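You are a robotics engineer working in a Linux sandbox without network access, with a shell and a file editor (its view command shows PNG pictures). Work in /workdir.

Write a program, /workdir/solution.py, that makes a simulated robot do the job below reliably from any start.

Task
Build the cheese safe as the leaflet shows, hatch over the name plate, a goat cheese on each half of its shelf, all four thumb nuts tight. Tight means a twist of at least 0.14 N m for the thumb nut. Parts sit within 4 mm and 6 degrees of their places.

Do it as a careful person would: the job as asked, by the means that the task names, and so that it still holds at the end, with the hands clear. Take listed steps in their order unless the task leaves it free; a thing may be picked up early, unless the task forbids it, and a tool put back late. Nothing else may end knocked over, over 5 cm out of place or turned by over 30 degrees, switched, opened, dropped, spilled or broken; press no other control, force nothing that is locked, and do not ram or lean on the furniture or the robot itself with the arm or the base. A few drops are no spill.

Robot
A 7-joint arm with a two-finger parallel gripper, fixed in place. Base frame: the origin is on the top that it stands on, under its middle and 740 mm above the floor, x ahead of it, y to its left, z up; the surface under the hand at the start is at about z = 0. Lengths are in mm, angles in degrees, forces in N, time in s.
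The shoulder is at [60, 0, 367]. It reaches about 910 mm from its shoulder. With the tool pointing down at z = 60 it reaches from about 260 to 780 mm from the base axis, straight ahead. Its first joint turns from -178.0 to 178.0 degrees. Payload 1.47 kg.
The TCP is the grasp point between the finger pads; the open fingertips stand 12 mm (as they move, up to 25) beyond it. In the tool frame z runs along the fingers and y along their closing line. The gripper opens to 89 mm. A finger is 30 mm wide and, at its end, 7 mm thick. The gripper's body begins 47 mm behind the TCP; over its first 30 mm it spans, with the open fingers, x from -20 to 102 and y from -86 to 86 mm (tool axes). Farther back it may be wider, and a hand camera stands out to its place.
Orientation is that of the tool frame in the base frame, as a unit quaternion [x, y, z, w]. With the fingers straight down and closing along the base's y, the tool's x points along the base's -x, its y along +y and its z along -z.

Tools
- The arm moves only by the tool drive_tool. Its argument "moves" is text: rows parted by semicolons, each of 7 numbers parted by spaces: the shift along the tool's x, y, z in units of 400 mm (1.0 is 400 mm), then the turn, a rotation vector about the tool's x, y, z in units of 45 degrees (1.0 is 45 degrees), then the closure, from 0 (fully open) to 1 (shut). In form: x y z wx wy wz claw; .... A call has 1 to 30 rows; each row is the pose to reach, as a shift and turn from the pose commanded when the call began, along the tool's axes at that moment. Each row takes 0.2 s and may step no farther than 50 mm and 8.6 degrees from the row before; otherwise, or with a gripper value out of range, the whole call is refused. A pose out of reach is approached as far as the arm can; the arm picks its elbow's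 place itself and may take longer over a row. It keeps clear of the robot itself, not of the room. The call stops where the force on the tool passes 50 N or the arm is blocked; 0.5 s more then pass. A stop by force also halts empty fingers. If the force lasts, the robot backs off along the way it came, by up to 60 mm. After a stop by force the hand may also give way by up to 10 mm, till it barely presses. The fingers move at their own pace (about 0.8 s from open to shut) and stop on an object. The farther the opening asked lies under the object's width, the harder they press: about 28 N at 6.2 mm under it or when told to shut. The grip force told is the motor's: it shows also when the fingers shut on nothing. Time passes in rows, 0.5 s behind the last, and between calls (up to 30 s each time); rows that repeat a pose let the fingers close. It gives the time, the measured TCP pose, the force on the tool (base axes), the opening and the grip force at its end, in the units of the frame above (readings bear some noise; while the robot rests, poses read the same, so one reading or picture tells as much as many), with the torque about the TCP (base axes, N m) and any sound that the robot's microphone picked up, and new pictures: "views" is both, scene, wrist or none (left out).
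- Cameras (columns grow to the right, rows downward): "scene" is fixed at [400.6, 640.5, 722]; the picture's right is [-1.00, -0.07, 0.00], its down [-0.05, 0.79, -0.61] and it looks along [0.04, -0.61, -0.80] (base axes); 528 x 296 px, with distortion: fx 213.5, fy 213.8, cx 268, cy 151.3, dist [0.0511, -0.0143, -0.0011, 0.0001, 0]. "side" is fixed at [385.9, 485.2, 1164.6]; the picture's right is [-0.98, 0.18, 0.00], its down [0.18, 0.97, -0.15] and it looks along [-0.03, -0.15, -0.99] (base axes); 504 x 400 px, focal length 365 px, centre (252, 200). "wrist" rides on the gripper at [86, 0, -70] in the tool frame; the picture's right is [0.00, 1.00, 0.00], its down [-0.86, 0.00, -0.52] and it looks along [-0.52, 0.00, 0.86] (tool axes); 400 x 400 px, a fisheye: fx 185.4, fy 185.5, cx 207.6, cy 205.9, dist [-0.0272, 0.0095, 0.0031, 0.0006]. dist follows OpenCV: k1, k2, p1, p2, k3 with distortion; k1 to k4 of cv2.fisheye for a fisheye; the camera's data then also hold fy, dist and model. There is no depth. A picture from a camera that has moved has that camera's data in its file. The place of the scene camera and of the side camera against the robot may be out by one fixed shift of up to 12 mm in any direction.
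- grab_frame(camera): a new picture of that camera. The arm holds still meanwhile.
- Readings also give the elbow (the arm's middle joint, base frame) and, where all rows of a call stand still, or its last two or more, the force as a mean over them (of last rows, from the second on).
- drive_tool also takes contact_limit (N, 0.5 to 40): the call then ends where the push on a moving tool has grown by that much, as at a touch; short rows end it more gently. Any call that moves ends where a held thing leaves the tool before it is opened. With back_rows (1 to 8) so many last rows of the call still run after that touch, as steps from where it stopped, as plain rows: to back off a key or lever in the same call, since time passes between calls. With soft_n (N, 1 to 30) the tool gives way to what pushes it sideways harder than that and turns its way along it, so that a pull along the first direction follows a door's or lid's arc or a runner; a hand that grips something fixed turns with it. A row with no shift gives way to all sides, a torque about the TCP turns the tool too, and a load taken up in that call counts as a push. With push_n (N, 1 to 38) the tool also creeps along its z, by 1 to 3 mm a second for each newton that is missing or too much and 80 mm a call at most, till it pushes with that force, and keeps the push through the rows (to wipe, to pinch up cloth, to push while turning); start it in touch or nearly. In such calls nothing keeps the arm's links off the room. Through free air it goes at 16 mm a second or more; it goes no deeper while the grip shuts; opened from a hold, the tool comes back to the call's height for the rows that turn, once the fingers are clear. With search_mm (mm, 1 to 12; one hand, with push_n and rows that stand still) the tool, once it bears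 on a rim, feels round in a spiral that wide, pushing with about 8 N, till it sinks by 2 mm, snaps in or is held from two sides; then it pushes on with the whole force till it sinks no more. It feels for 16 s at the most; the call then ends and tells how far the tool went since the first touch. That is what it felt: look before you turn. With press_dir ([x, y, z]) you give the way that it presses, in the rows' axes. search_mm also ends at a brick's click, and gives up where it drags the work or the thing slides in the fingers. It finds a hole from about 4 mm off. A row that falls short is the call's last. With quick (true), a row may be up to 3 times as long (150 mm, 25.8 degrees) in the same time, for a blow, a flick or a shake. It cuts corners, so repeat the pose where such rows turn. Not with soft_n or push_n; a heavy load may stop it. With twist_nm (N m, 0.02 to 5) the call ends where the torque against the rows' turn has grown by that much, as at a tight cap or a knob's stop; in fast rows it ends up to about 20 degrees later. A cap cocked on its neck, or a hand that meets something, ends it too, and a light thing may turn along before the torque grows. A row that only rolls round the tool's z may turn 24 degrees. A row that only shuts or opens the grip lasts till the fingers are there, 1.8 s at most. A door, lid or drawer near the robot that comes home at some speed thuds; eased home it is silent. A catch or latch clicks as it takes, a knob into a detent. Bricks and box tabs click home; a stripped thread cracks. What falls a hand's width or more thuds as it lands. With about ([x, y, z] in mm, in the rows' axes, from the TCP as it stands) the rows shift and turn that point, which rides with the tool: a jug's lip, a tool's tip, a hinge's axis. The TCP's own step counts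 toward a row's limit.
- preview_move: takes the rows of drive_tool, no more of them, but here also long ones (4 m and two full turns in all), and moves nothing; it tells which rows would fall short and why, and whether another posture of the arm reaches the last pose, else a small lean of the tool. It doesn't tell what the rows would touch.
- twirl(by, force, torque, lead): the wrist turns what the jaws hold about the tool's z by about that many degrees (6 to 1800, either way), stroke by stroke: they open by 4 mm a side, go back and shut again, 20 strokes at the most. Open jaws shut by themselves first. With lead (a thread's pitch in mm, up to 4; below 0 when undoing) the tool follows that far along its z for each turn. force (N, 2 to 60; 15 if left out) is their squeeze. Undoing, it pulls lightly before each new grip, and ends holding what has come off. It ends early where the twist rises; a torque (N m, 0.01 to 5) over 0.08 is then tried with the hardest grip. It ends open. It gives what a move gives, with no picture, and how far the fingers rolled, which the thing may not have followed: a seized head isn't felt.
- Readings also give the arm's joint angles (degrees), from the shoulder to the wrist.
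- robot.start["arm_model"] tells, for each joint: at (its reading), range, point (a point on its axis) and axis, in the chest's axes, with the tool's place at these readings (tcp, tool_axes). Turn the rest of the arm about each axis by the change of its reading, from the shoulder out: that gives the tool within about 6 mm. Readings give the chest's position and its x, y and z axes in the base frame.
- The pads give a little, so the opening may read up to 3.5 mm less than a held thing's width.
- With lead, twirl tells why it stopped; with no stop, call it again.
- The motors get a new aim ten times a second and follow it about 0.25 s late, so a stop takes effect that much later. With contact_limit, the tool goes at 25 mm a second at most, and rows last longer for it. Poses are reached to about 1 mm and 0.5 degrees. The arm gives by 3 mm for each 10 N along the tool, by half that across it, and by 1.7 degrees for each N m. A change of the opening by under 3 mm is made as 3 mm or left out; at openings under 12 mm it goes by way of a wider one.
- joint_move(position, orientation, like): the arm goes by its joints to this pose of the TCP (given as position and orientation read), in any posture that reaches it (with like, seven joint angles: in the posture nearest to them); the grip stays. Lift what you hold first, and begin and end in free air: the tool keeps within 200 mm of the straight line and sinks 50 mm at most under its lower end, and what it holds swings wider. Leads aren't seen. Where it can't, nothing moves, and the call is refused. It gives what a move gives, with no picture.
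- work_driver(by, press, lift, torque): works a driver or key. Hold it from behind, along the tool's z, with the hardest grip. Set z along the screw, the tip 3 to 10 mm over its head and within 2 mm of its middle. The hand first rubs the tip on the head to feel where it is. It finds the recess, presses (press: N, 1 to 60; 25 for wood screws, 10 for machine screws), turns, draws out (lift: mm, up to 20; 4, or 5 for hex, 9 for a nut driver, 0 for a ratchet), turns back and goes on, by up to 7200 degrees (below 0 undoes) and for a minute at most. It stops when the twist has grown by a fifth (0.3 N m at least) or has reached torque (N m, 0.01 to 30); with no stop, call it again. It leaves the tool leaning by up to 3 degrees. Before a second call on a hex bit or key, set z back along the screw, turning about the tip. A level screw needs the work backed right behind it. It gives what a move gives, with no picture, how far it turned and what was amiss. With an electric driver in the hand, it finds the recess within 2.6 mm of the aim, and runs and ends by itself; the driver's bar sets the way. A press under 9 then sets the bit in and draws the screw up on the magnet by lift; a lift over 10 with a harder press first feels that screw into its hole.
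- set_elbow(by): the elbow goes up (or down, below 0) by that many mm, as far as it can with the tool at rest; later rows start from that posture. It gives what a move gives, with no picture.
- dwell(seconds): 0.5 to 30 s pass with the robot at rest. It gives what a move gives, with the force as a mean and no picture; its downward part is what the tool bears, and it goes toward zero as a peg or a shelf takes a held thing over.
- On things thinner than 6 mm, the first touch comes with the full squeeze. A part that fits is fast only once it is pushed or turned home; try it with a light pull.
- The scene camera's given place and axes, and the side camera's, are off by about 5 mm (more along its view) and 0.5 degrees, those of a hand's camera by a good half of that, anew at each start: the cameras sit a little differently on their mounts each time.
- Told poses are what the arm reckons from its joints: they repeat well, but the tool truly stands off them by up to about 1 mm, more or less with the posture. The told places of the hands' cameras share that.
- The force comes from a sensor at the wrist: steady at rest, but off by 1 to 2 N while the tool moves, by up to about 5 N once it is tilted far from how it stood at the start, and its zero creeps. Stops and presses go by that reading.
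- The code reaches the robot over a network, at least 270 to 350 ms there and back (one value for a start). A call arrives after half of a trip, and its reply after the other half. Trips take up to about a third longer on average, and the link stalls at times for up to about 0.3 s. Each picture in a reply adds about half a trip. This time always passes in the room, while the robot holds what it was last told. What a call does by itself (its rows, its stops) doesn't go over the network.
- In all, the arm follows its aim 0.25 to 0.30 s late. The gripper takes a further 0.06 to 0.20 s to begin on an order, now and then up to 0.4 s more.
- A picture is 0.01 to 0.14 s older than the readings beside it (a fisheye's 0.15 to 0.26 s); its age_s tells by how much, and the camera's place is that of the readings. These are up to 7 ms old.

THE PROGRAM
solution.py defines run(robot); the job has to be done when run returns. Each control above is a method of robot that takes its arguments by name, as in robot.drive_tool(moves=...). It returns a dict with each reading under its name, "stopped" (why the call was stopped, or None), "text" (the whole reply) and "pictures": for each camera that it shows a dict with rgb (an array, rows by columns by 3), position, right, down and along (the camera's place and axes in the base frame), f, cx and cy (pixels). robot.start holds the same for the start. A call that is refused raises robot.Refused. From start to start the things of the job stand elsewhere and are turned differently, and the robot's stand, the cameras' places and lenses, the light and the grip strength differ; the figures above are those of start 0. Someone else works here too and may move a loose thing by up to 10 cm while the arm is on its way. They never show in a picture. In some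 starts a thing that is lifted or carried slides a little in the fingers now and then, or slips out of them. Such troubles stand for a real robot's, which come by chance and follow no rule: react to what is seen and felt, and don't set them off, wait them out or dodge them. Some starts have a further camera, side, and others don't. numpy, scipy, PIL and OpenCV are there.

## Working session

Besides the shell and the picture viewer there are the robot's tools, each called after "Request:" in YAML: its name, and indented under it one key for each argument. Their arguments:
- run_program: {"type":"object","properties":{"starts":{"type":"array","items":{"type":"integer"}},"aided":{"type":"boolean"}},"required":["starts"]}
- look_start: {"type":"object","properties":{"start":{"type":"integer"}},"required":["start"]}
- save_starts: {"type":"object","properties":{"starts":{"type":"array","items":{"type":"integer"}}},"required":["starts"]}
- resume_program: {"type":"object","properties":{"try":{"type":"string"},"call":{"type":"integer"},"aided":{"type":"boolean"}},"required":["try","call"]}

Start 0 reads:
clock: 0.0
position: [236.9, 339.9, 272.0]
orientation: [-0.001, 1.0, 0.0, 0.0]
force: [0.0, 0.0, 0.0]
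wrist_torque: [0.0, 0.0, 0.0]
opening: 88.9
finger_force: 0.0
joint angles: [55.8, -12.6, 6.5, 139.8, 1.8, 52.7, -119.0]
elbow: [48.0, -8.1, 664.1]
chest position: [0.1, -0.0, 367.2]
chest axes: [[1.0, 0.0, 0.0], [0.0, 1.0, 0.0], [0.0, 0.0, 1.0]]
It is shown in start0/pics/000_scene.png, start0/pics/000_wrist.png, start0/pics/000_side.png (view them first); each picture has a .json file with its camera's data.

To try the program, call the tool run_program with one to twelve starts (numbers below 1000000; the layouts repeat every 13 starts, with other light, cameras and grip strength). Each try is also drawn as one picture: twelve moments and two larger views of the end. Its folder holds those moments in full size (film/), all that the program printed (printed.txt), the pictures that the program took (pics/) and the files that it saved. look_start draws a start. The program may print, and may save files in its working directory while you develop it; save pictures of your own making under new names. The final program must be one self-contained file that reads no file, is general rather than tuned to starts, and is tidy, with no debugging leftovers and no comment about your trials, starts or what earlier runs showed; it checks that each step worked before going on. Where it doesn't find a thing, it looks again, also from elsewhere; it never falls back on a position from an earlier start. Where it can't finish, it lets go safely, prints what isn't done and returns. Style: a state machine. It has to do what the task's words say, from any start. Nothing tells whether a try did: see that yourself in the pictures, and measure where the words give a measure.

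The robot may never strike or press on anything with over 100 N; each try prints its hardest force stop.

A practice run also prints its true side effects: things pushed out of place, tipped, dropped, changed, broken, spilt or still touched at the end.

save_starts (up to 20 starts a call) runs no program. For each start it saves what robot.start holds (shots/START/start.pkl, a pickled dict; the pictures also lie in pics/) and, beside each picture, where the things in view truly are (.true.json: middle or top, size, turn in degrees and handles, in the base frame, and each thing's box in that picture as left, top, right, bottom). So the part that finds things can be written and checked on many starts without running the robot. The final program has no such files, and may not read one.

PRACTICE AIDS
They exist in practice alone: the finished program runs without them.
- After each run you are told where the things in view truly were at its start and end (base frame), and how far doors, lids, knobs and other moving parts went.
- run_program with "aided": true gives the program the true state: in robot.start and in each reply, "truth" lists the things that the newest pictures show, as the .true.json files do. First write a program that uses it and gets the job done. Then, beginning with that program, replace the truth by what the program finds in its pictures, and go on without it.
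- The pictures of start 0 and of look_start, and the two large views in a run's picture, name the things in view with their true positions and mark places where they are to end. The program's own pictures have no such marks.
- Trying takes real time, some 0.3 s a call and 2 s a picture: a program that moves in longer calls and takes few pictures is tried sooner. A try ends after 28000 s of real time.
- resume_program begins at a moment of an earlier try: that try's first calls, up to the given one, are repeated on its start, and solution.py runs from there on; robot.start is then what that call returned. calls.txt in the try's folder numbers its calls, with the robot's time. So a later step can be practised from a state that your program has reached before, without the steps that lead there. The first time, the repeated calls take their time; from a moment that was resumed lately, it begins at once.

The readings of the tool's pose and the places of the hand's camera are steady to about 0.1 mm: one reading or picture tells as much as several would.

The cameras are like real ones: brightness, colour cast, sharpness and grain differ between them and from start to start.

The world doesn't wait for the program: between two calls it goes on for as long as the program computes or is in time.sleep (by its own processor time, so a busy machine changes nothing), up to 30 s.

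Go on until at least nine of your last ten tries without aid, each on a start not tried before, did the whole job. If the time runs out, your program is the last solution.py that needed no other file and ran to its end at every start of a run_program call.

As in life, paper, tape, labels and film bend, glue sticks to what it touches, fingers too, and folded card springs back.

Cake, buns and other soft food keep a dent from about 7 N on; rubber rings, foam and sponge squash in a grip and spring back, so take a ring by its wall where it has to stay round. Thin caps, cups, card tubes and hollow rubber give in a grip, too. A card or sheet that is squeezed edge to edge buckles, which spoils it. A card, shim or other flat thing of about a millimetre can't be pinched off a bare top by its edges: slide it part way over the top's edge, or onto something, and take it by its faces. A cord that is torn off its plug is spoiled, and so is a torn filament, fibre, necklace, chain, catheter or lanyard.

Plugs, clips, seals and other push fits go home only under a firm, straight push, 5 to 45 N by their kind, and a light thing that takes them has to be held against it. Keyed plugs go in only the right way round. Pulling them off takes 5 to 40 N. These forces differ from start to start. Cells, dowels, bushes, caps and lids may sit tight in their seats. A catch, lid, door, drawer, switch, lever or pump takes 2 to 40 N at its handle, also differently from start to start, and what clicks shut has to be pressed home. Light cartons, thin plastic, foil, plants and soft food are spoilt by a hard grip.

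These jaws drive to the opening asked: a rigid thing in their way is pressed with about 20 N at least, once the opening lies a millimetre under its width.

```bash
cd /workdir; ls -laR . | head -50; cat start0/pics/*.json; nproc; free -g; python3 --version
```

```text
.:
total 16
drwxr-xr-x  4 agent agent 4096 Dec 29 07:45 .
drwxr-xr-x 22 root  root  4096 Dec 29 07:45 ..
drwxr-xr-x  2 agent agent 4096 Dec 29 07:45 pics
drwxr-xr-x  3 agent agent 4096 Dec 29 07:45 start0

./pics:
total 8
drwxr-xr-x 2 agent agent 4096 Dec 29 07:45 .
drwxr-xr-x 4 agent agent 4096 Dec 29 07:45 ..

./start0:
total 12
drwxr-xr-x 3 agent agent 4096 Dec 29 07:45 .
drwxr-xr-x 4 agent agent 4096 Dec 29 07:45 ..
drwxr-xr-x 2 agent agent 4096 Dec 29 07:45 pics

./start0/pics:
total 832
drwxr-xr-x 2 agent agent   4096 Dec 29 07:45 .
drwxr-xr-x 3 agent agent   4096 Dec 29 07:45 ..
-rw-r--r-- 1 agent agent    275 Jan  1  1970 000_scene.json
-rw-r--r-- 1 agent agent 251899 Jan  1  1970 000_scene.png
-rw-r--r-- 1 agent agent    195 Jan  1  1970 000_side.json
-rw-r--r-- 1 agent agent 319966 Jan  1  1970 000_side.png
-rw-r--r-- 1 agent agent    268 Jan  1  1970 000_wrist.json
-rw-r--r-- 1 agent agent 252304 Jan  1  1970 000_wrist.png
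{"position": [400.6, 640.5, 722.0], "right": [-0.9978, -0.0662, 0.0], "down": [-0.0526, 0.7934, -0.6065], "along": [0.0402, -0.6051, -0.7951], "f": 213.5, "cx": 268.0, "cy": 151.3, "fy": 213.8, "dist": [0.0511, -0.0143, -0.0011, 0.0001, 0], "model": "radial", "age_s": 0.098}{"position": [385.9, 485.2, 1164.6], "right": [-0.9835, 0.1807, 0.0], "down": [0.1786, 0.9719, -0.153], "along": [-0.0277, -0.1505, -0.9882], "f": 365.3, "cx": 252.0, "cy": 200.0, "age_s": 0.091}{"position": [150.2, 339.1, 341.9], "right": [-0.0008, 1.0, 0.0006], "down": [0.8565, 0.0003, 0.5162], "along": [0.5162, 0.0009, -0.8565], "f": 185.4, "cx": 207.6, "cy": 205.9, "fy": 185.5, "dist": [-0.0272, 0.0095, 0.0031, 0.0006], "model": "fisheye", "age_s": 0.168}2
               total        used        free      shared  buff/cache   available
Mem:               3           0           3           0           0           3
Swap:              0           0           0
Python 3.13.15
```

View /workdir/start0/pics/000_scene.png

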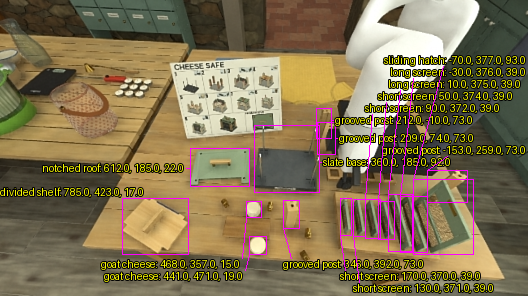

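View /workdir/start0/pics/000_wrist.png

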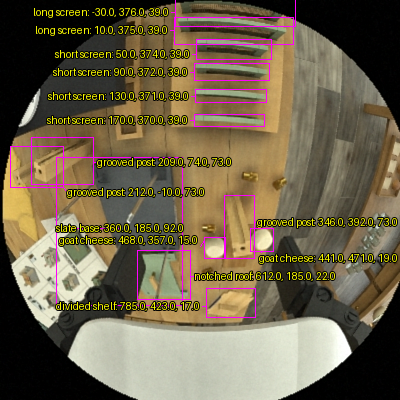

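View /workdir/start0/pics/000_side.png

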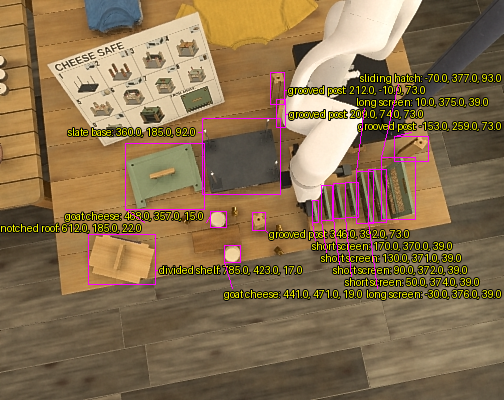

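Request:
save_starts:
  starts: [0,1,2,3,4,5,6,7,8,9,10,11,12,13,14,15,16,17,18,19]

```text
shots/0: start.pkl, pics/000_scene.true.json, pics/000_wrist.true.json, pics/000_side.true.json
shots/1: start.pkl, pics/000_scene.true.json, pics/000_wrist.true.json, pics/000_side.true.json
shots/2: start.pkl, pics/000_scene.true.json, pics/000_wrist.true.json, pics/000_side.true.json
shots/3: start.pkl, pics/000_scene.true.json, pics/000_wrist.true.json, pics/000_side.true.json
shots/4: start.pkl, pics/000_scene.true.json, pics/000_wrist.true.json, pics/000_side.true.json
shots/5: start.pkl, pics/000_scene.true.json, pics/000_wrist.true.json, pics/000_side.true.json
shots/6: start.pkl, pics/000_scene.true.json, pics/000_wrist.true.json, pics/000_side.true.json
shots/7: start.pkl, pics/000_scene.true.json, pics/000_wrist.true.json, pics/000_side.true.json
shots/8: start.pkl, pics/000_scene.true.json, pics/000_wrist.true.json, pics/000_side.true.json
shots/9: start.pkl, pics/000_scene.true.json, pics/000_wrist.true.json, pics/000_side.true.json
shots/10: start.pkl, pics/000_scene.true.json, pics/000_wrist.true.json, pics/000_side.true.json
shots/11: start.pkl, pics/000_scene.true.json, pics/000_wrist.true.json, pics/000_side.true.json
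shots/12: start.pkl, pics/000_scene.true.json, pics/000_wrist.true.json, pics/000_side.true.json
shots/13: start.pkl, pics/000_scene.true.json, pics/000_wrist.true.json, pics/000_side.true.json
shots/14: start.pkl, pics/000_scene.true.json, pics/000_wrist.true.json, pics/000_side.true.json
shots/15: start.pkl, pics/000_scene.true.json, pics/000_wrist.true.json, pics/000_side.true.json
shots/16: start.pkl, pics/000_scene.true.json, pics/000_wrist.true.json, pics/000_side.true.json
shots/17: start.pkl, pics/000_scene.true.json, pics/000_wrist.true.json, pics/000_side.true.json
shots/18: start.pkl, pics/000_scene.true.json, pics/000_wrist.true.json, pics/000_side.true.json
shots/19: start.pkl, pics/000_scene.true.json, pics/000_wrist.true.json, pics/000_side.true.json
```

```bash
cd /workdir; ls -R shots/0 shots/1; cat shots/0/pics/000_side.true.json; echo; python3 -c "
import pickle
s=pickle.load(open('shots/0/start.pkl','rb'))
for k,v in s.items():
    if k=='pictures':
        for c,p in v.items(): print(c,{kk:(vv.shape if kk=='rgb' else vv) for kk,vv in p.items()})
    else: print(k,v)
"; pip list 2>/dev/null
```

```text
shots/0:
pics
start.pkl

shots/0/pics:
000_scene.json
000_scene.png
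000_scene.true.json
000_side.json
000_side.png
000_side.true.json
000_wrist.json
000_wrist.png
000_wrist.true.json

shots/1:
pics
start.pkl

shots/1/pics:
000_scene.json
000_scene.png
000_scene.true.json
000_side.json
000_side.png
000_side.true.json
000_wrist.json
000_wrist.png
000_wrist.true.json
{"time_s": 0.0, "things": [{"name": "slate base", "centre": [360.0, 185.0, 92.0], "size": [228.0, 172.0, 184.0], "yaw": -180.0, "tilt": 0, "foot_top_z": [0.0, 184.0], "box": [202, 118, 280, 194]}, {"name": "grooved post", "centre": [346.0, 392.0, 73.0], "size": [30.0, 30.0, 145.0], "yaw": -169.0, "tilt": 0, "foot_top_z": [0.0, 145.0], "box": [252, 212, 265, 230]}, {"name": "grooved post", "centre": [209.0, 74.0, 73.0], "size": [30.0, 30.0, 145.0], "yaw": 161.0, "tilt": 0, "foot_top_z": [0.0, 145.0], "box": [276, 99, 285, 127]}, {"name": "grooved post", "centre": [-153.0, 259.0, 73.0], "size": [30.0, 30.0, 145.0], "yaw": -137.0, "tilt": 0, "foot_top_z": [0.0, 145.0], "box": [394, 136, 428, 161]}, {"name": "grooved post", "centre": [212.0, -10.0, 73.0], "size": [30.0, 30.0, 145.0], "yaw": 5.0, "tilt": 0, "foot_top_z": [0.0, 145.0], "box": [270, 72, 284, 104]}, {"name": "short screen", "centre": [170.0, 370.0, 39.0], "size": [102.0, 8.0, 66.0], "yaw": -92.0, "tilt": 0, "foot_top_z": [6.0, 72.0], "box": [312, 200, 318, 222]}, {"name": "short screen", "centre": [130.0, 371.0, 39.0], "size": [102.0, 8.0, 66.0], "yaw": -92.0, "tilt": 0, "foot_top_z": [6.0, 72.0], "box": [321, 185, 332, 220]}, {"name": "short screen", "centre": [90.0, 372.0, 39.0], "size": [102.0, 8.0, 66.0], "yaw": -92.0, "tilt": 0, "foot_top_z": [6.0, 72.0], "box": [333, 183, 345, 218]}, {"name": "short screen", "centre": [50.0, 374.0, 39.0], "size": [102.0, 8.0, 66.0], "yaw": -92.0, "tilt": 0, "foot_top_z": [6.0, 72.0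], "box": [345, 182, 358, 217]}, {"name": "long screen", "centre": [10.0, 375.0, 39.0], "size": [158.0, 8.0, 66.0], "yaw": -92.0, "tilt": 0, "foot_top_z": [6.0, 72.0], "box": [356, 171, 373, 223]}, {"name": "long screen", "centre": [-30.0, 376.0, 39.0], "size": [158.0, 8.0, 66.0], "yaw": -92.0, "tilt": 0, "foot_top_z": [6.0, 72.0], "box": [368, 169, 386, 222]}, {"name": "sliding hatch", "centre": [-70.0, 377.0, 93.0], "size": [158.0, 10.0, 174.0], "yaw": -92.0, "tilt": 0, "foot_top_z": [6.0, 180.0], "box": [381, 157, 415, 219]}, {"name": "divided shelf", "centre": [785.0, 423.0, 17.0], "size": [188.0, 122.0, 34.0], "yaw": -23.0, "tilt": 0, "foot_top_z": [0.0, 34.0], "box": [88, 234, 155, 284]}, {"name": "goat cheese", "centre": [468.0, 357.0, 15.0], "size": [50.0, 50.0, 30.0], "yaw": 100.0, "tilt": 0, "foot_top_z": [0.0, 30.0], "box": [210, 211, 226, 227]}, {"name": "goat cheese", "centre": [441.0, 471.0, 19.0], "size": [50.0, 50.0, 30.0], "yaw": -164.0, "tilt": 12, "foot_top_z": [-2.0, 40.0], "box": [224, 245, 240, 262]}, {"name": "notched roof", "centre": [612.0, 185.0, 22.0], "size": [218.0, 162.0, 44.0], "yaw": -174.0, "tilt": 0, "foot_top_z": [0.0, 44.0], "box": [125, 143, 204, 209]}]}
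stopped None
text clock: 0.0
position: [236.9, 339.9, 272.0]
orientation: [-0.001, 1.0, 0.0, 0.0]
force: [0.0, 0.0, 0.0]
wrist_torque: [0.0, 0.0, 0.0]
opening: 88.9
finger_force: 0.0
joint angles: [55.8, -12.6, 6.5, 139.8, 1.8, 52.7, -119.0]
elbow: [48.0, -8.1, 664.1]
chest position: [0.1, -0.0, 367.2]
chest axes: [[1.0, 0.0, 0.0], [0.0, 1.0, 0.0], [0.0, 0.0, 1.0]]
clock 0.0
position [236.9, 339.9, 272.0]
orientation [-0.001, 1.0, 0.0, 0.0]
force [0.0, 0.0, 0.0]
wrist_torque [0.0, 0.0, 0.0]
opening 88.9
finger_force 0.0
joint angles [55.8, -12.6, 6.5, 139.8, 1.8, 52.7, -119.0]
elbow [48.0, -8.1, 664.1]
chest position [0.1, -0.0, 367.2]
chest axes [[1.0, 0.0, 0.0], [0.0, 1.0, 0.0], [0.0, 0.0, 1.0]]
scene {'position': array([400.6, 640.5, 722. ]), 'right': array([-0.9978, -0.0662,  0.    ]), 'down': array([-0.0526,  0.7934, -0.6065]), 'along': array([ 0.0402, -0.6051, -0.7951]), 'f': 213.5, 'cx': 268.0, 'cy': 151.3, 'fy': 213.8, 'dist': array([ 0.0511, -0.0143, -0.0011,  0.0001,  0.    ]), 'model': 'radial', 'age_s': 0.098, 'rgb': (296, 528, 3)}
wrist {'position': array([150.2, 339.1, 341.9]), 'right': array([-8.e-04,  1.e+00,  6.e-04]), 'down': array([8.565e-01, 3.000e-04, 5.162e-01]), 'along': array([ 0.5162,  0.0009, -0.8565]), 'f': 185.4, 'cx': 207.6, 'cy': 205.9, 'fy': 185.5, 'dist': array([-0.0272,  0.0095,  0.0031,  0.0006]), 'model': 'fisheye', 'age_s': 0.168, 'rgb': (400, 400, 3)}
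side {'position': array([ 385.9,  485.2, 1164.6]), 'right': array([-0.9835,  0.1807,  0.    ]), 'down': array([ 0.1786,  0.9719, -0.153 ]), 'along': array([-0.0277, -0.1505, -0.9882]), 'f': 365.3, 'cx': 252.0, 'cy': 200.0, 'age_s': 0.091, 'rgb': (400, 504, 3)}
arm_model {'at': [55.8, -12.63, 6.52, 139.81, 1.78, 52.73, -119.0], 'range': [[-175.0, 175.0], [-116.0, 118.0], [-175.0, 175.0], [-3.0, 181.0], [-175.0, 175.0], [-95.0, 178.0], [-175.0, 175.0]], 'point': [[60.0, 0.0, 0.0], [60.0, 0.0, 0.0], [24.0, -53.0, 285.9], [47.7, -7.6, 297.4], [200.1, 273.3, 151.7], [200.1, 273.3, 151.7], [236.9, 339.9, 54.8]], 'axis': [[0.0, 0.0, 1.0], [-0.8271, 0.5621, 0.0], [-0.1229, -0.1809, 0.9758], [-0.884, 0.4669, -0.0248], [0.385, 0.6968, -0.6052], [-0.8753, 0.4836, -0.0001], [0.0003, 0.0004, -1.0]], 'slides': [False, False, False, False, False, False, False], 'tcp': [236.9, 339.9, -95.0], 'tool_axes': [[-1.0, -0.0015, -0.0003], [-0.0015, 1.0, 0.0004], [0.0003, 0.0004, -1.0]]}
```

```bash
cd /workdir; python3 -c "
import cv2, scipy, numpy, PIL; print(cv2.__version__, scipy.__version__, numpy.__version__, PIL.__version__)
import pkgutil; print([m.name for m in pkgutil.iter_modules() if 'site-packages' in str(m.module_finder)])
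"; which gcc g++ cc clang; mkdir -p v; python3 -c "
import pickle,cv2,numpy as np
for i in range(20):
    s=pickle.load(open(f'shots/{i}/start.pkl','rb'))
    print(i,s['position'],s['orientation'],s['joint angles'],s['chest position'],{c:p['rgb'].shape for c,p in s['pictures'].items()})
s=pickle.load(open('shots/0/start.pkl','rb'))
for c,p in s['pictures'].items():
    cv2.imwrite(f'v/s0_{c}.png',cv2.resize(p['rgb'][:,:,::-1],None,fx=3,fy=3,interpolation=cv2.INTER_CUBIC))
"
```

```text
4.12.0 1.16.1 2.3.5 12.3.0
['OpenGL', 'PIL', 'absl', 'etils', 'fsspec', 'glfw', 'importlib_resources', 'mujoco', 'numpy', 'scipy', 'typing_extensions', 'zipp']
0 [236.9, 339.9, 272.0] [-0.001, 1.0, 0.0, 0.0] [55.8, -12.6, 6.5, 139.8, 1.8, 52.7, -119.0] [0.1, -0.0, 367.2] {'scene': (296, 528, 3), 'wrist': (400, 400, 3), 'side': (400, 504, 3)}
1 [460.6, -45.9, 286.9] [-0.001, 1.0, 0.0, 0.0] [-93.8, -51.0, 72.4, 130.6, 49.6, 76.7, 134.3] [0.1, -0.1, 367.0] {'scene': (296, 528, 3), 'wrist': (400, 400, 3), 'side': (400, 504, 3)}
2 [462.5, 16.8, 295.9] [-0.001, 1.0, 0.0, 0.0] [72.6, -26.4, -64.2, 132.5, -26.9, 62.5, -156.0] [0.1, 0.0, 366.9] {'scene': (296, 528, 3), 'wrist': (400, 400, 3), 'side': (400, 504, 3)}
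3 [369.1, 130.9, 317.7] [0.0, 1.0, 0.0, 0.0] [65.5, -32.9, -37.4, 142.4, -21.1, 66.4, -138.4] [-0.1, -0.2, 366.9] {'scene': (296, 528, 3), 'wrist': (400, 400, 3), 'side': (400, 504, 3)}
4 [457.9, 66.9, 306.5] [0.0, 1.0, 0.0, 0.0] [88.3, -36.9, -68.2, 130.1, -36.5, 69.8, -140.8] [0.1, 0.1, 367.1] {'scene': (296, 528, 3), 'wrist': (400, 400, 3), 'side': (400, 504, 3)}
5 [367.2, -371.2, 247.6] [0.0, 1.0, 0.0, 0.0] [-47.2, 7.7, -3.3, 121.4, 0.6, 50.9, 129.2] [-0.0, -0.1, 367.2] {'scene': (296, 528, 3), 'wrist': (400, 400, 3), 'side': (400, 504, 3)}
6 [455.5, -82.4, 298.3] [-0.001, 1.0, 0.0, 0.0] [-100.5, -54.3, 70.9, 129.0, 51.1, 80.8, 127.5] [0.0, -0.1, 367.2] {'scene': (296, 528, 3), 'wrist': (400, 400, 3), 'side': (400, 504, 3)}
7 [489.2, 188.9, 262.0] [0.0, 1.0, 0.0, 0.0] [9.1, 4.3, 14.8, 123.3, -1.4, 52.6, -155.2] [-0.1, -0.1, 366.9] {'scene': (296, 528, 3), 'wrist': (400, 400, 3), 'side': (400, 504, 3)}
8 [334.3, -193.4, 300.6] [-0.001, 1.0, 0.0, 0.0] [-51.5, -25.6, 15.1, 145.2, 7.5, 59.8, 138.4] [-0.2, 0.1, 366.9] {'scene': (296, 528, 3), 'wrist': (400, 400, 3), 'side': (400, 504, 3)}
9 [425.5, -242.5, 351.1] [0.0, 1.0, 0.0, 0.0] [-29.3, -6.7, -4.1, 120.3, -0.5, 66.4, 146.9] [-0.0, 0.1, 367.1] {'scene': (296, 528, 3), 'wrist': (400, 400, 3), 'side': (400, 504, 3)}
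10 [188.4, 387.9, 316.9] [0.0, 1.0, 0.0, 0.0] [64.3, -10.9, 7.0, 130.3, 1.5, 60.6, -109.5] [0.1, -0.2, 366.9] {'scene': (296, 528, 3), 'wrist': (400, 400, 3), 'side': (400, 504, 3)}
11 [473.3, 17.6, 302.5] [0.0, 1.0, 0.0, 0.001] [-90.8, 45.4, 107.7, 127.7, -44.7, 75.1, -142.0] [0.1, 0.2, 366.9] {'scene': (296, 528, 3), 'wrist': (400, 400, 3), 'side': (400, 504, 3)}
12 [375.6, 145.3, 338.3] [0.001, 1.0, 0.001, 0.0] [56.4, -27.7, -27.7, 138.3, -13.5, 67.2, -143.1] [0.1, -0.0, 367.0] {'scene': (296, 528, 3), 'wrist': (400, 400, 3), 'side': (400, 504, 3)}
13 [430.0, 316.2, 310.6] [0.0, 1.0, 0.0, 0.0] [34.1, 4.2, 6.6, 114.8, -0.6, 61.1, -139.0] [-0.0, -0.1, 367.0] {'scene': (296, 528, 3), 'wrist': (400, 400, 3), 'side': (400, 504, 3)}
14 [421.1, 48.5, 332.7] [-0.001, 1.0, -0.003, 0.001] [83.6, -49.6, -59.1, 133.3, -41.7, 80.9, -135.7] [0.1, 0.1, 367.2] {'scene': (296, 528, 3), 'wrist': (400, 400, 3), 'side': (400, 504, 3)}
15 [286.0, 284.2, 291.6] [0.0, 1.0, 0.0, 0.0] [43.2, -18.4, 7.8, 141.5, 3.0, 56.7, -131.0] [-0.0, 0.1, 367.0] {'scene': (296, 528, 3), 'wrist': (400, 400, 3), 'side': (400, 504, 3)}
16 [441.3, 112.0, 303.7] [0.0, 1.0, 0.001, -0.001] [92.5, -35.9, -66.6, 131.7, -35.2, 68.6, -135.0] [-0.1, -0.0, 366.9] {'scene': (296, 528, 3), 'wrist': (400, 400, 3), 'side': (400, 504, 3)}
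17 [221.2, 375.1, 273.7] [0.001, 1.0, 0.0, -0.001] [60.6, -7.9, 6.0, 134.7, 1.1, 53.1, -114.1] [0.0, 0.1, 367.0] {'scene': (296, 528, 3), 'wrist': (400, 400, 3), 'side': (400, 504, 3)}
18 [462.5, 16.7, 271.7] [0.0, 1.0, 0.0, 0.0] [82.3, -34.6, -72.9, 133.8, -37.4, 63.3, -148.2] [0.1, 0.1, 367.1] {'scene': (296, 528, 3), 'wrist': (400, 400, 3), 'side': (400, 504, 3)}
19 [371.7, -196.2, 316.2] [0.0, 1.0, 0.0, 0.0] [-55.6, -20.3, 21.6, 137.7, 8.3, 61.5, 140.7] [0.1, -0.0, 367.0] {'scene': (296, 528, 3), 'wrist': (400, 400, 3), 'side': (400, 504, 3)}which: no gcc in (/usr/local/sbin:/usr/local/bin:/usr/sbin:/usr/bin:/sbin:/bin)
which: no g++ in (/usr/local/sbin:/usr/local/bin:/usr/sbin:/usr/bin:/sbin:/bin)
which: no cc in (/usr/local/sbin:/usr/local/bin:/usr/sbin:/usr/bin:/sbin:/bin)
which: no clang in (/usr/local/sbin:/usr/local/bin:/usr/sbin:/usr/bin:/sbin:/bin)
```

View /workdir/v/s0_scene.png

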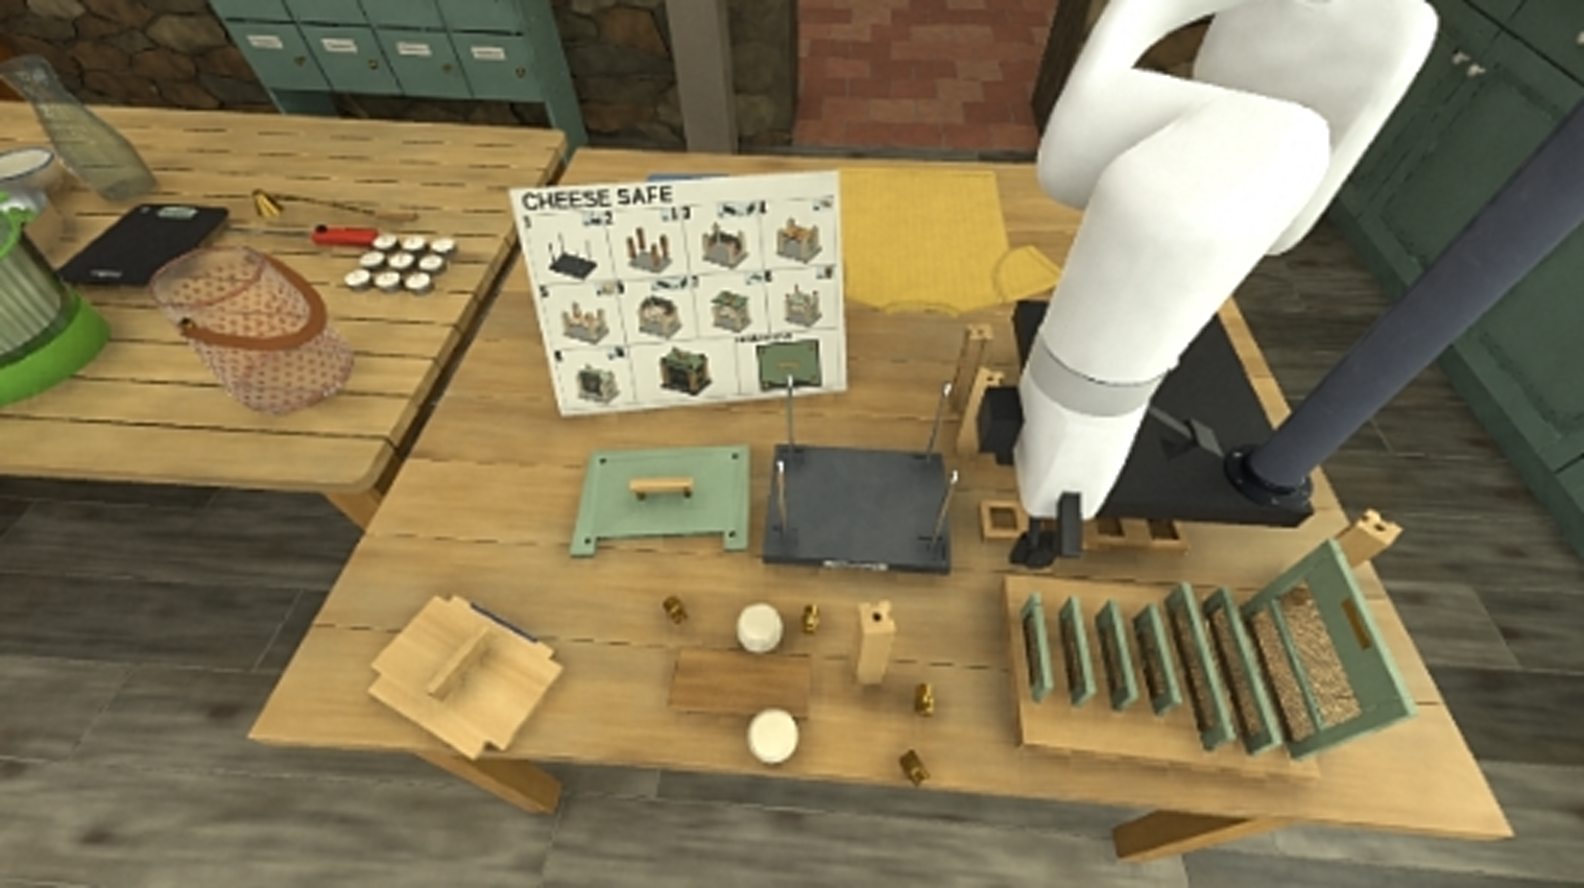

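View /workdir/v/s0_side.png

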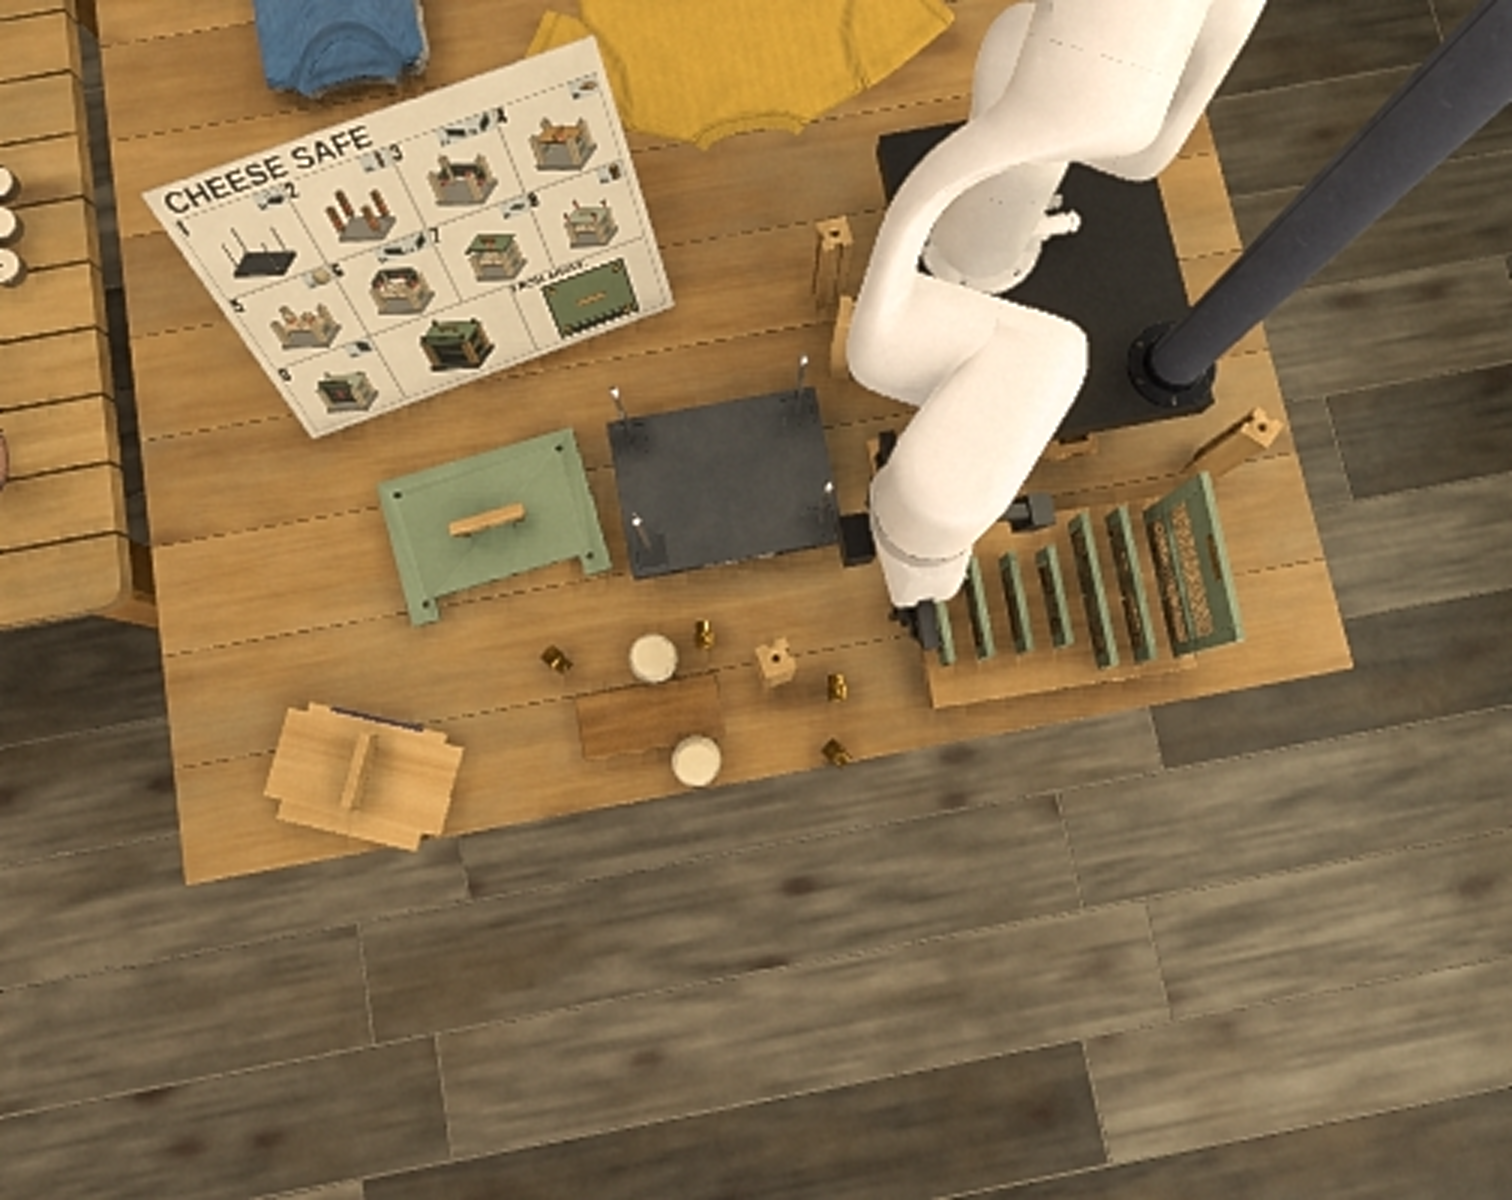

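View /workdir/v/s0_wrist.png

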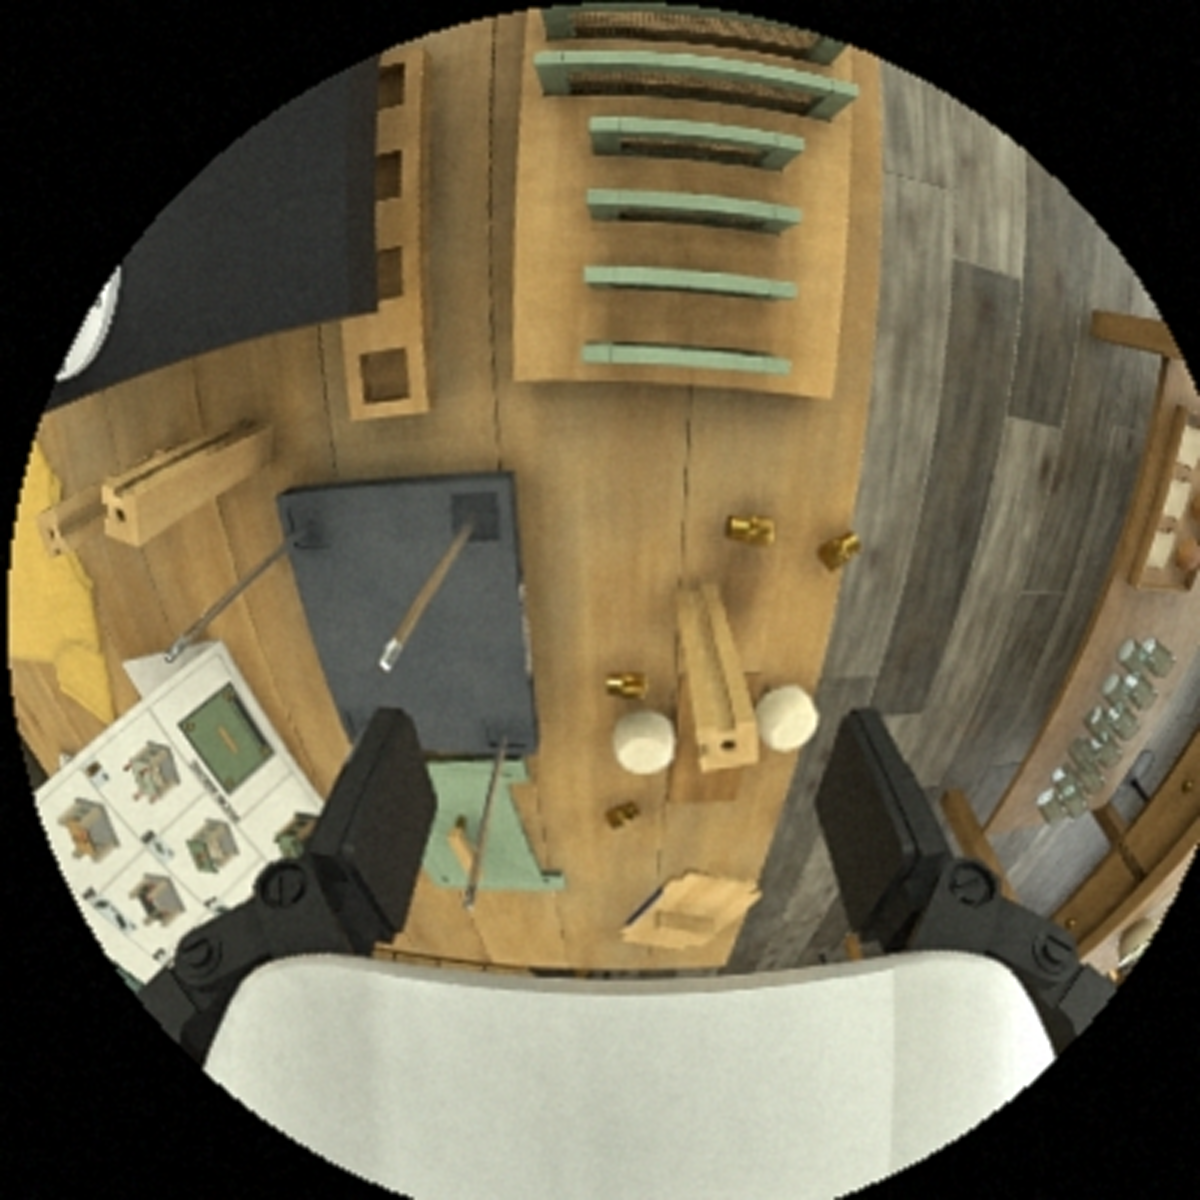

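```bash
cd /workdir; python3 -c "
import pickle,cv2,numpy as np,json
for g in range(5):
    ims=[]
    for i in range(g*4,g*4+4):
        s=pickle.load(open(f'shots/{i}/start.pkl','rb'))
        im=cv2.resize(s['pictures']['side']['rgb'][:,:,::-1],None,fx=1.8,fy=1.8,interpolation=cv2.INTER_CUBIC)
        cv2.putText(im,str(i),(10,30),0,1,(0,0,255),2)
        ims.append(im)
    cv2.imwrite(f'v/side_{g}.png',np.vstack([np.hstack(ims[:2]),np.hstack(ims[2:])]))
    ims=[]
    for i in range(g*4,g*4+4):
        s=pickle.load(open(f'shots/{i}/start.pkl','rb'))
        im=cv2.resize(s['pictures']['scene']['rgb'][:,:,::-1],None,fx=1.8,fy=1.8,interpolation=cv2.INTER_CUBIC)
        cv2.putText(im,str(i),(10,30),0,1,(0,0,255),2)
        ims.append(im)
    cv2.imwrite(f'v/scene_{g}.png',np.vstack([np.hstack(ims[:2]),np.hstack(ims[2:])]))
for i in range(20):
    T={}
    for c in ['scene','side','wrist']:
        for t in json.load(open(f'shots/{i}/pics/000_{c}.true.json'))['things']:
            T[(t['name'],tuple(t['centre']))]=t
    print('---',i)
    print('; '.join(f\"{t['name'].split()[-1] if 'screen' not in t['name'] else t['name'][:5]} {[int(v) for v in t['centre']]} y{t['yaw']:.0f}\"+(f\" T{t['tilt']}\" if t['tilt'] else '') for k,t in sorted(T.items())))
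"
```

```text
--- 0
shelf [785, 423, 17] y-23; cheese [441, 471, 19] y-164 T12; cheese [468, 357, 15] y100; post [-153, 259, 73] y-137; post [209, 74, 73] y161; post [212, -10, 73] y5; post [346, 392, 73] y-169; long  [-30, 376, 39] y-92; long  [10, 375, 39] y-92; roof [612, 185, 22] y-174; short [50, 374, 39] y-92; short [90, 372, 39] y-92; short [130, 371, 39] y-92; short [170, 370, 39] y-92; base [360, 185, 92] y-180; hatch [-70, 377, 93] y-92
--- 1
shelf [747, -123, 17] y137; cheese [499, 125, 19] y-22 T12; cheese [564, 7, 20] y104 T14; post [-84, 315, 15] y-175 T90; post [42, 298, 15] y106 T90; post [207, 431, 73] y-83; post [240, 55, 15] y-43 T90; long  [254, 332, 39] y-135; long  [282, 303, 39] y-135; roof [568, -188, 22] y135; short [310, 275, 39] y-135; short [338, 246, 39] y-135; short [366, 218, 39] y-135; short [394, 190, 39] y-135; base [292, -54, 92] y48; hatch [225, 360, 93] y-135
--- 2
shelf [797, -116, 17] y134; cheese [665, -50, 15] y51; cheese [737, 50, 21] y-15 T20; post [246, 483, 73] y3; post [508, 308, 73] y-36; post [523, 100, 73] y-20; post [529, 237, 73] y19; long  [269, 368, 39] y-135; long  [297, 339, 39] y-135; roof [613, -244, 22] y161; short [325, 311, 39] y-135; short [353, 283, 39] y-135; short [382, 255, 39] y-135; short [410, 226, 39] y-135; base [428, -19, 92] y135; hatch [240, 396, 93] y-135
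--- 3
shelf [777, -57, 17] y136; cheese [552, 151, 19] y-115 T12; cheese [672, 91, 23] y22; post [24, 322, 15] y67 T90; post [162, 527, 73] y112; post [179, 239, 79] y-48; post [424, -125, 73] y42; long  [239, 428, 39] y-139; long  [265, 398, 39] y-139; roof [580, -210, 22] y135; short [291, 367, 39] y-139; short [317, 337, 39] y-139; short [343, 307, 39] y-139; short [369, 276, 39] y-139; base [317, -39, 92] y-136; hatch [213, 459, 93] y-139
--- 4
shelf [801, 373, 17] y-174; cheese [402, 395, 15] y126; cheese [656, 464, 19] y-3 T13; post [-83, 254, 73] y89; post [179, 77, 73] y-80; post [272, 78, 73] y-159; post [366, 51, 73] y-147; long  [80, 365, 39] y-97; long  [119, 360, 39] y-97; roof [708, 202, 22] y-178; short [159, 354, 39] y-97; short [199, 349, 39] y-97; short [238, 344, 39] y-97; short [278, 339, 39] y-97; base [458, 196, 92] y173; hatch [40, 370, 93] y-97
--- 5
shelf [447, -629, 17] y82; cheese [491, -431, 23] y12; cheese [491, -334, 23] y34; post [93, -188, 73] y-114; post [189, -5, 73] y-2; post [218, 144, 15] y95 T90; post [245, 66, 79] y-90; long  [383, 82, 39] y-176; long  [385, 42, 39] y-176; roof [265, -605, 22] y93; short [388, 2, 39] y-176; short [390, -38, 39] y-176; short [393, -78, 39] y-177; short [395, -118, 39] y-177; base [235, -310, 92] y90; hatch [381, 121, 93] y-176
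--- 6
shelf [801, -123, 17] y135; cheese [688, 103, 20] y149 T17; cheese [727, 4, 22] y14 T21; post [116, 367, 73] y-153; post [222, 225, 37] y-139 T85; post [232, 67, 15] y73 T90; post [296, 140, 79] y-49; long  [290, 376, 39] y-130; long  [319, 350, 39] y-130; roof [632, -198, 22] y136; short [350, 324, 39] y-130; short [381, 298, 39] y-130; short [411, 272, 39] y-130; short [442, 246, 39] y-130; base [458, 1, 92] y140; hatch [259, 401, 93] y-130
--- 7
shelf [835, -167, 17] y137; cheese [608, -4, 15] y60; cheese [715, 73, 21] y76 T19; post [100, 296, 73] y136; post [179, 354, 15] y-17 T90; post [242, 100, 29] y45 T80; post [278, 13, 73] y115; long  [304, 333, 39] y-135; long  [333, 305, 39] y-135; roof [664, -282, 22] y145; short [361, 276, 39] y-135; short [389, 248, 39] y-135; short [417, 220, 39] y-135; short [446, 191, 39] y-135; base [442, -46, 92] y134; hatch [276, 362, 93] y-135
--- 8
shelf [849, -172, 17] y136; cheese [634, 161, 15] y55; cheese [698, -74, 15] y-118; post [138, 336, 73] y28; post [197, 408, 73] y126; post [438, 49, 73] y-132; post [507, -23, 73] y134; long  [304, 332, 39] y-135; long  [332, 304, 39] y-135; roof [629, -196, 22] y137; short [361, 276, 39] y-135; short [389, 248, 39] y-135; short [417, 219, 39] y-135; short [445, 191, 39] y-135; base [364, -111, 92] y53; hatch [276, 361, 93] y-135
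--- 9
shelf [493, -708, 17] y108; cheese [521, -354, 15] y5; cheese [535, -479, 23] y-122; post [88, -200, 73] y150; post [116, -267, 73] y100; post [285, 109, 73] y98; post [287, 31, 79] y-90; long  [430, -48, 39] y-180; long  [430, -8, 39] y-180; roof [310, -630, 22] y90; short [430, -208, 39] y-180; short [430, -168, 39] y-180; short [430, -128, 39] y-180; short [430, -88, 39] y-180; base [285, -360, 92] y90; hatch [429, 32, 93] y-180
--- 10
shelf [799, 397, 17] y-175; cheese [414, 388, 15] y72; cheese [566, 326, 15] y24; post [340, 292, 73] y-55; post [348, 360, 73] y-160; post [426, 234, 73] y-20; post [489, 273, 73] y135; long  [65, 335, 39] y-90; long  [105, 335, 39] y-90; roof [740, 201, 22] y176; short [145, 336, 39] y-90; short [185, 336, 39] y-90; short [225, 336, 39] y-90; short [265, 337, 39] y-90; base [430, 63, 92] y88; hatch [25, 335, 93] y-90
--- 11
shelf [828, -206, 17] y141; cheese [649, 7, 19] y-124 T13; cheese [720, -60, 20] y-20 T14; post [138, 311, 73] y18; post [157, 387, 73] y37; post [267, 5, 73] y61; post [463, 353, 73] y89; long  [304, 332, 39] y-135; long  [332, 304, 39] y-135; roof [654, -297, 22] y137; short [361, 276, 39] y-135; short [389, 248, 39] y-135; short [417, 219, 39] y-135; short [445, 191, 39] y-135; base [411, -65, 92] y-133; hatch [276, 361, 93] y-135
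--- 12
shelf [789, -130, 17] y136; cheese [587, 18, 15] y-1; cheese [651, 130, 21] y-61 T18; post [18, 257, 73] y123; post [70, 321, 15] y0 T90; post [140, 429, 73] y46; post [555, 214, 73] y-90; long  [291, 386, 39] y-138; long  [318, 356, 39] y-138; roof [632, -249, 22] y136; short [344, 326, 39] y-138; short [371, 296, 39] y-138; short [398, 267, 39] y-138; short [425, 237, 39] y-138; base [421, -18, 92] y135; hatch [264, 415, 93] y-138
--- 13
shelf [785, 423, 17] y-23; cheese [441, 471, 19] y-164 T12; cheese [468, 357, 15] y100; post [-153, 259, 73] y-137; post [209, 74, 73] y161; post [212, -10, 73] y5; post [346, 392, 73] y-169; long  [-30, 376, 39] y-92; long  [10, 375, 39] y-92; roof [612, 185, 22] y-174; short [50, 374, 39] y-92; short [90, 372, 39] y-92; short [130, 371, 39] y-92; short [170, 370, 39] y-92; base [360, 185, 92] y-180; hatch [-70, 377, 93] y-92
--- 14
shelf [747, -123, 17] y137; cheese [499, 125, 19] y-22 T12; cheese [564, 7, 20] y104 T14; post [-84, 315, 15] y-175 T90; post [42, 298, 15] y106 T90; post [207, 431, 73] y-83; post [240, 55, 15] y-43 T90; long  [254, 332, 39] y-135; long  [282, 303, 39] y-135; roof [568, -188, 22] y135; short [310, 275, 39] y-135; short [338, 246, 39] y-135; short [366, 218, 39] y-135; short [394, 190, 39] y-135; base [292, -54, 92] y48; hatch [225, 360, 93] y-135
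--- 15
shelf [797, -116, 17] y134; cheese [665, -50, 15] y51; cheese [737, 50, 21] y-15 T20; post [246, 483, 73] y3; post [508, 308, 73] y-36; post [523, 100, 73] y-20; post [529, 237, 73] y19; long  [269, 368, 39] y-135; long  [297, 339, 39] y-135; roof [613, -244, 22] y161; short [325, 311, 39] y-135; short [353, 283, 39] y-135; short [382, 255, 39] y-135; short [410, 226, 39] y-135; base [428, -19, 92] y135; hatch [240, 396, 93] y-135
--- 16
shelf [777, -57, 17] y136; cheese [552, 151, 19] y-115 T12; cheese [672, 91, 23] y22; post [24, 322, 15] y67 T90; post [162, 527, 73] y112; post [179, 239, 79] y-48; post [424, -125, 73] y42; long  [239, 428, 39] y-139; long  [265, 398, 39] y-139; roof [580, -210, 22] y135; short [291, 367, 39] y-139; short [317, 337, 39] y-139; short [343, 307, 39] y-139; short [369, 276, 39] y-139; base [317, -39, 92] y-136; hatch [213, 459, 93] y-139
--- 17
shelf [801, 373, 17] y-174; cheese [402, 395, 15] y126; cheese [656, 464, 19] y-3 T13; post [-83, 254, 73] y89; post [179, 77, 73] y-80; post [272, 78, 73] y-159; post [366, 51, 73] y-147; long  [80, 365, 39] y-97; long  [119, 360, 39] y-97; roof [708, 202, 22] y-178; short [159, 354, 39] y-97; short [199, 349, 39] y-97; short [238, 344, 39] y-97; short [278, 339, 39] y-97; base [458, 196, 92] y173; hatch [40, 370, 93] y-97
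--- 18
shelf [447, -629, 17] y82; cheese [491, -431, 23] y12; cheese [491, -334, 23] y34; post [93, -188, 73] y-114; post [189, -6, 73] y-2; post [218, 144, 15] y95 T90; post [245, 66, 79] y-90; long  [383, 81, 39] y-176; long  [385, 41, 39] y-176; roof [265, -605, 22] y93; short [388, 2, 39] y-176; short [390, -38, 39] y-176; short [393, -78, 39] y-177; short [395, -118, 39] y-177; base [235, -310, 92] y90; hatch [381, 121, 93] y-176
--- 19
shelf [801, -123, 17] y135; cheese [688, 103, 20] y149 T17; cheese [727, 3, 22] y14 T21; post [116, 367, 73] y-153; post [222, 225, 37] y-140 T85; post [232, 67, 15] y73 T90; post [296, 140, 79] y-49; long  [290, 376, 39] y-130; long  [320, 350, 39] y-130; roof [632, -199, 22] y136; short [350, 324, 39] y-130; short [381, 298, 39] y-130; short [411, 272, 39] y-130; short [442, 246, 39] y-130; base [458, 1, 92] y140; hatch [259, 401, 93] y-130
```

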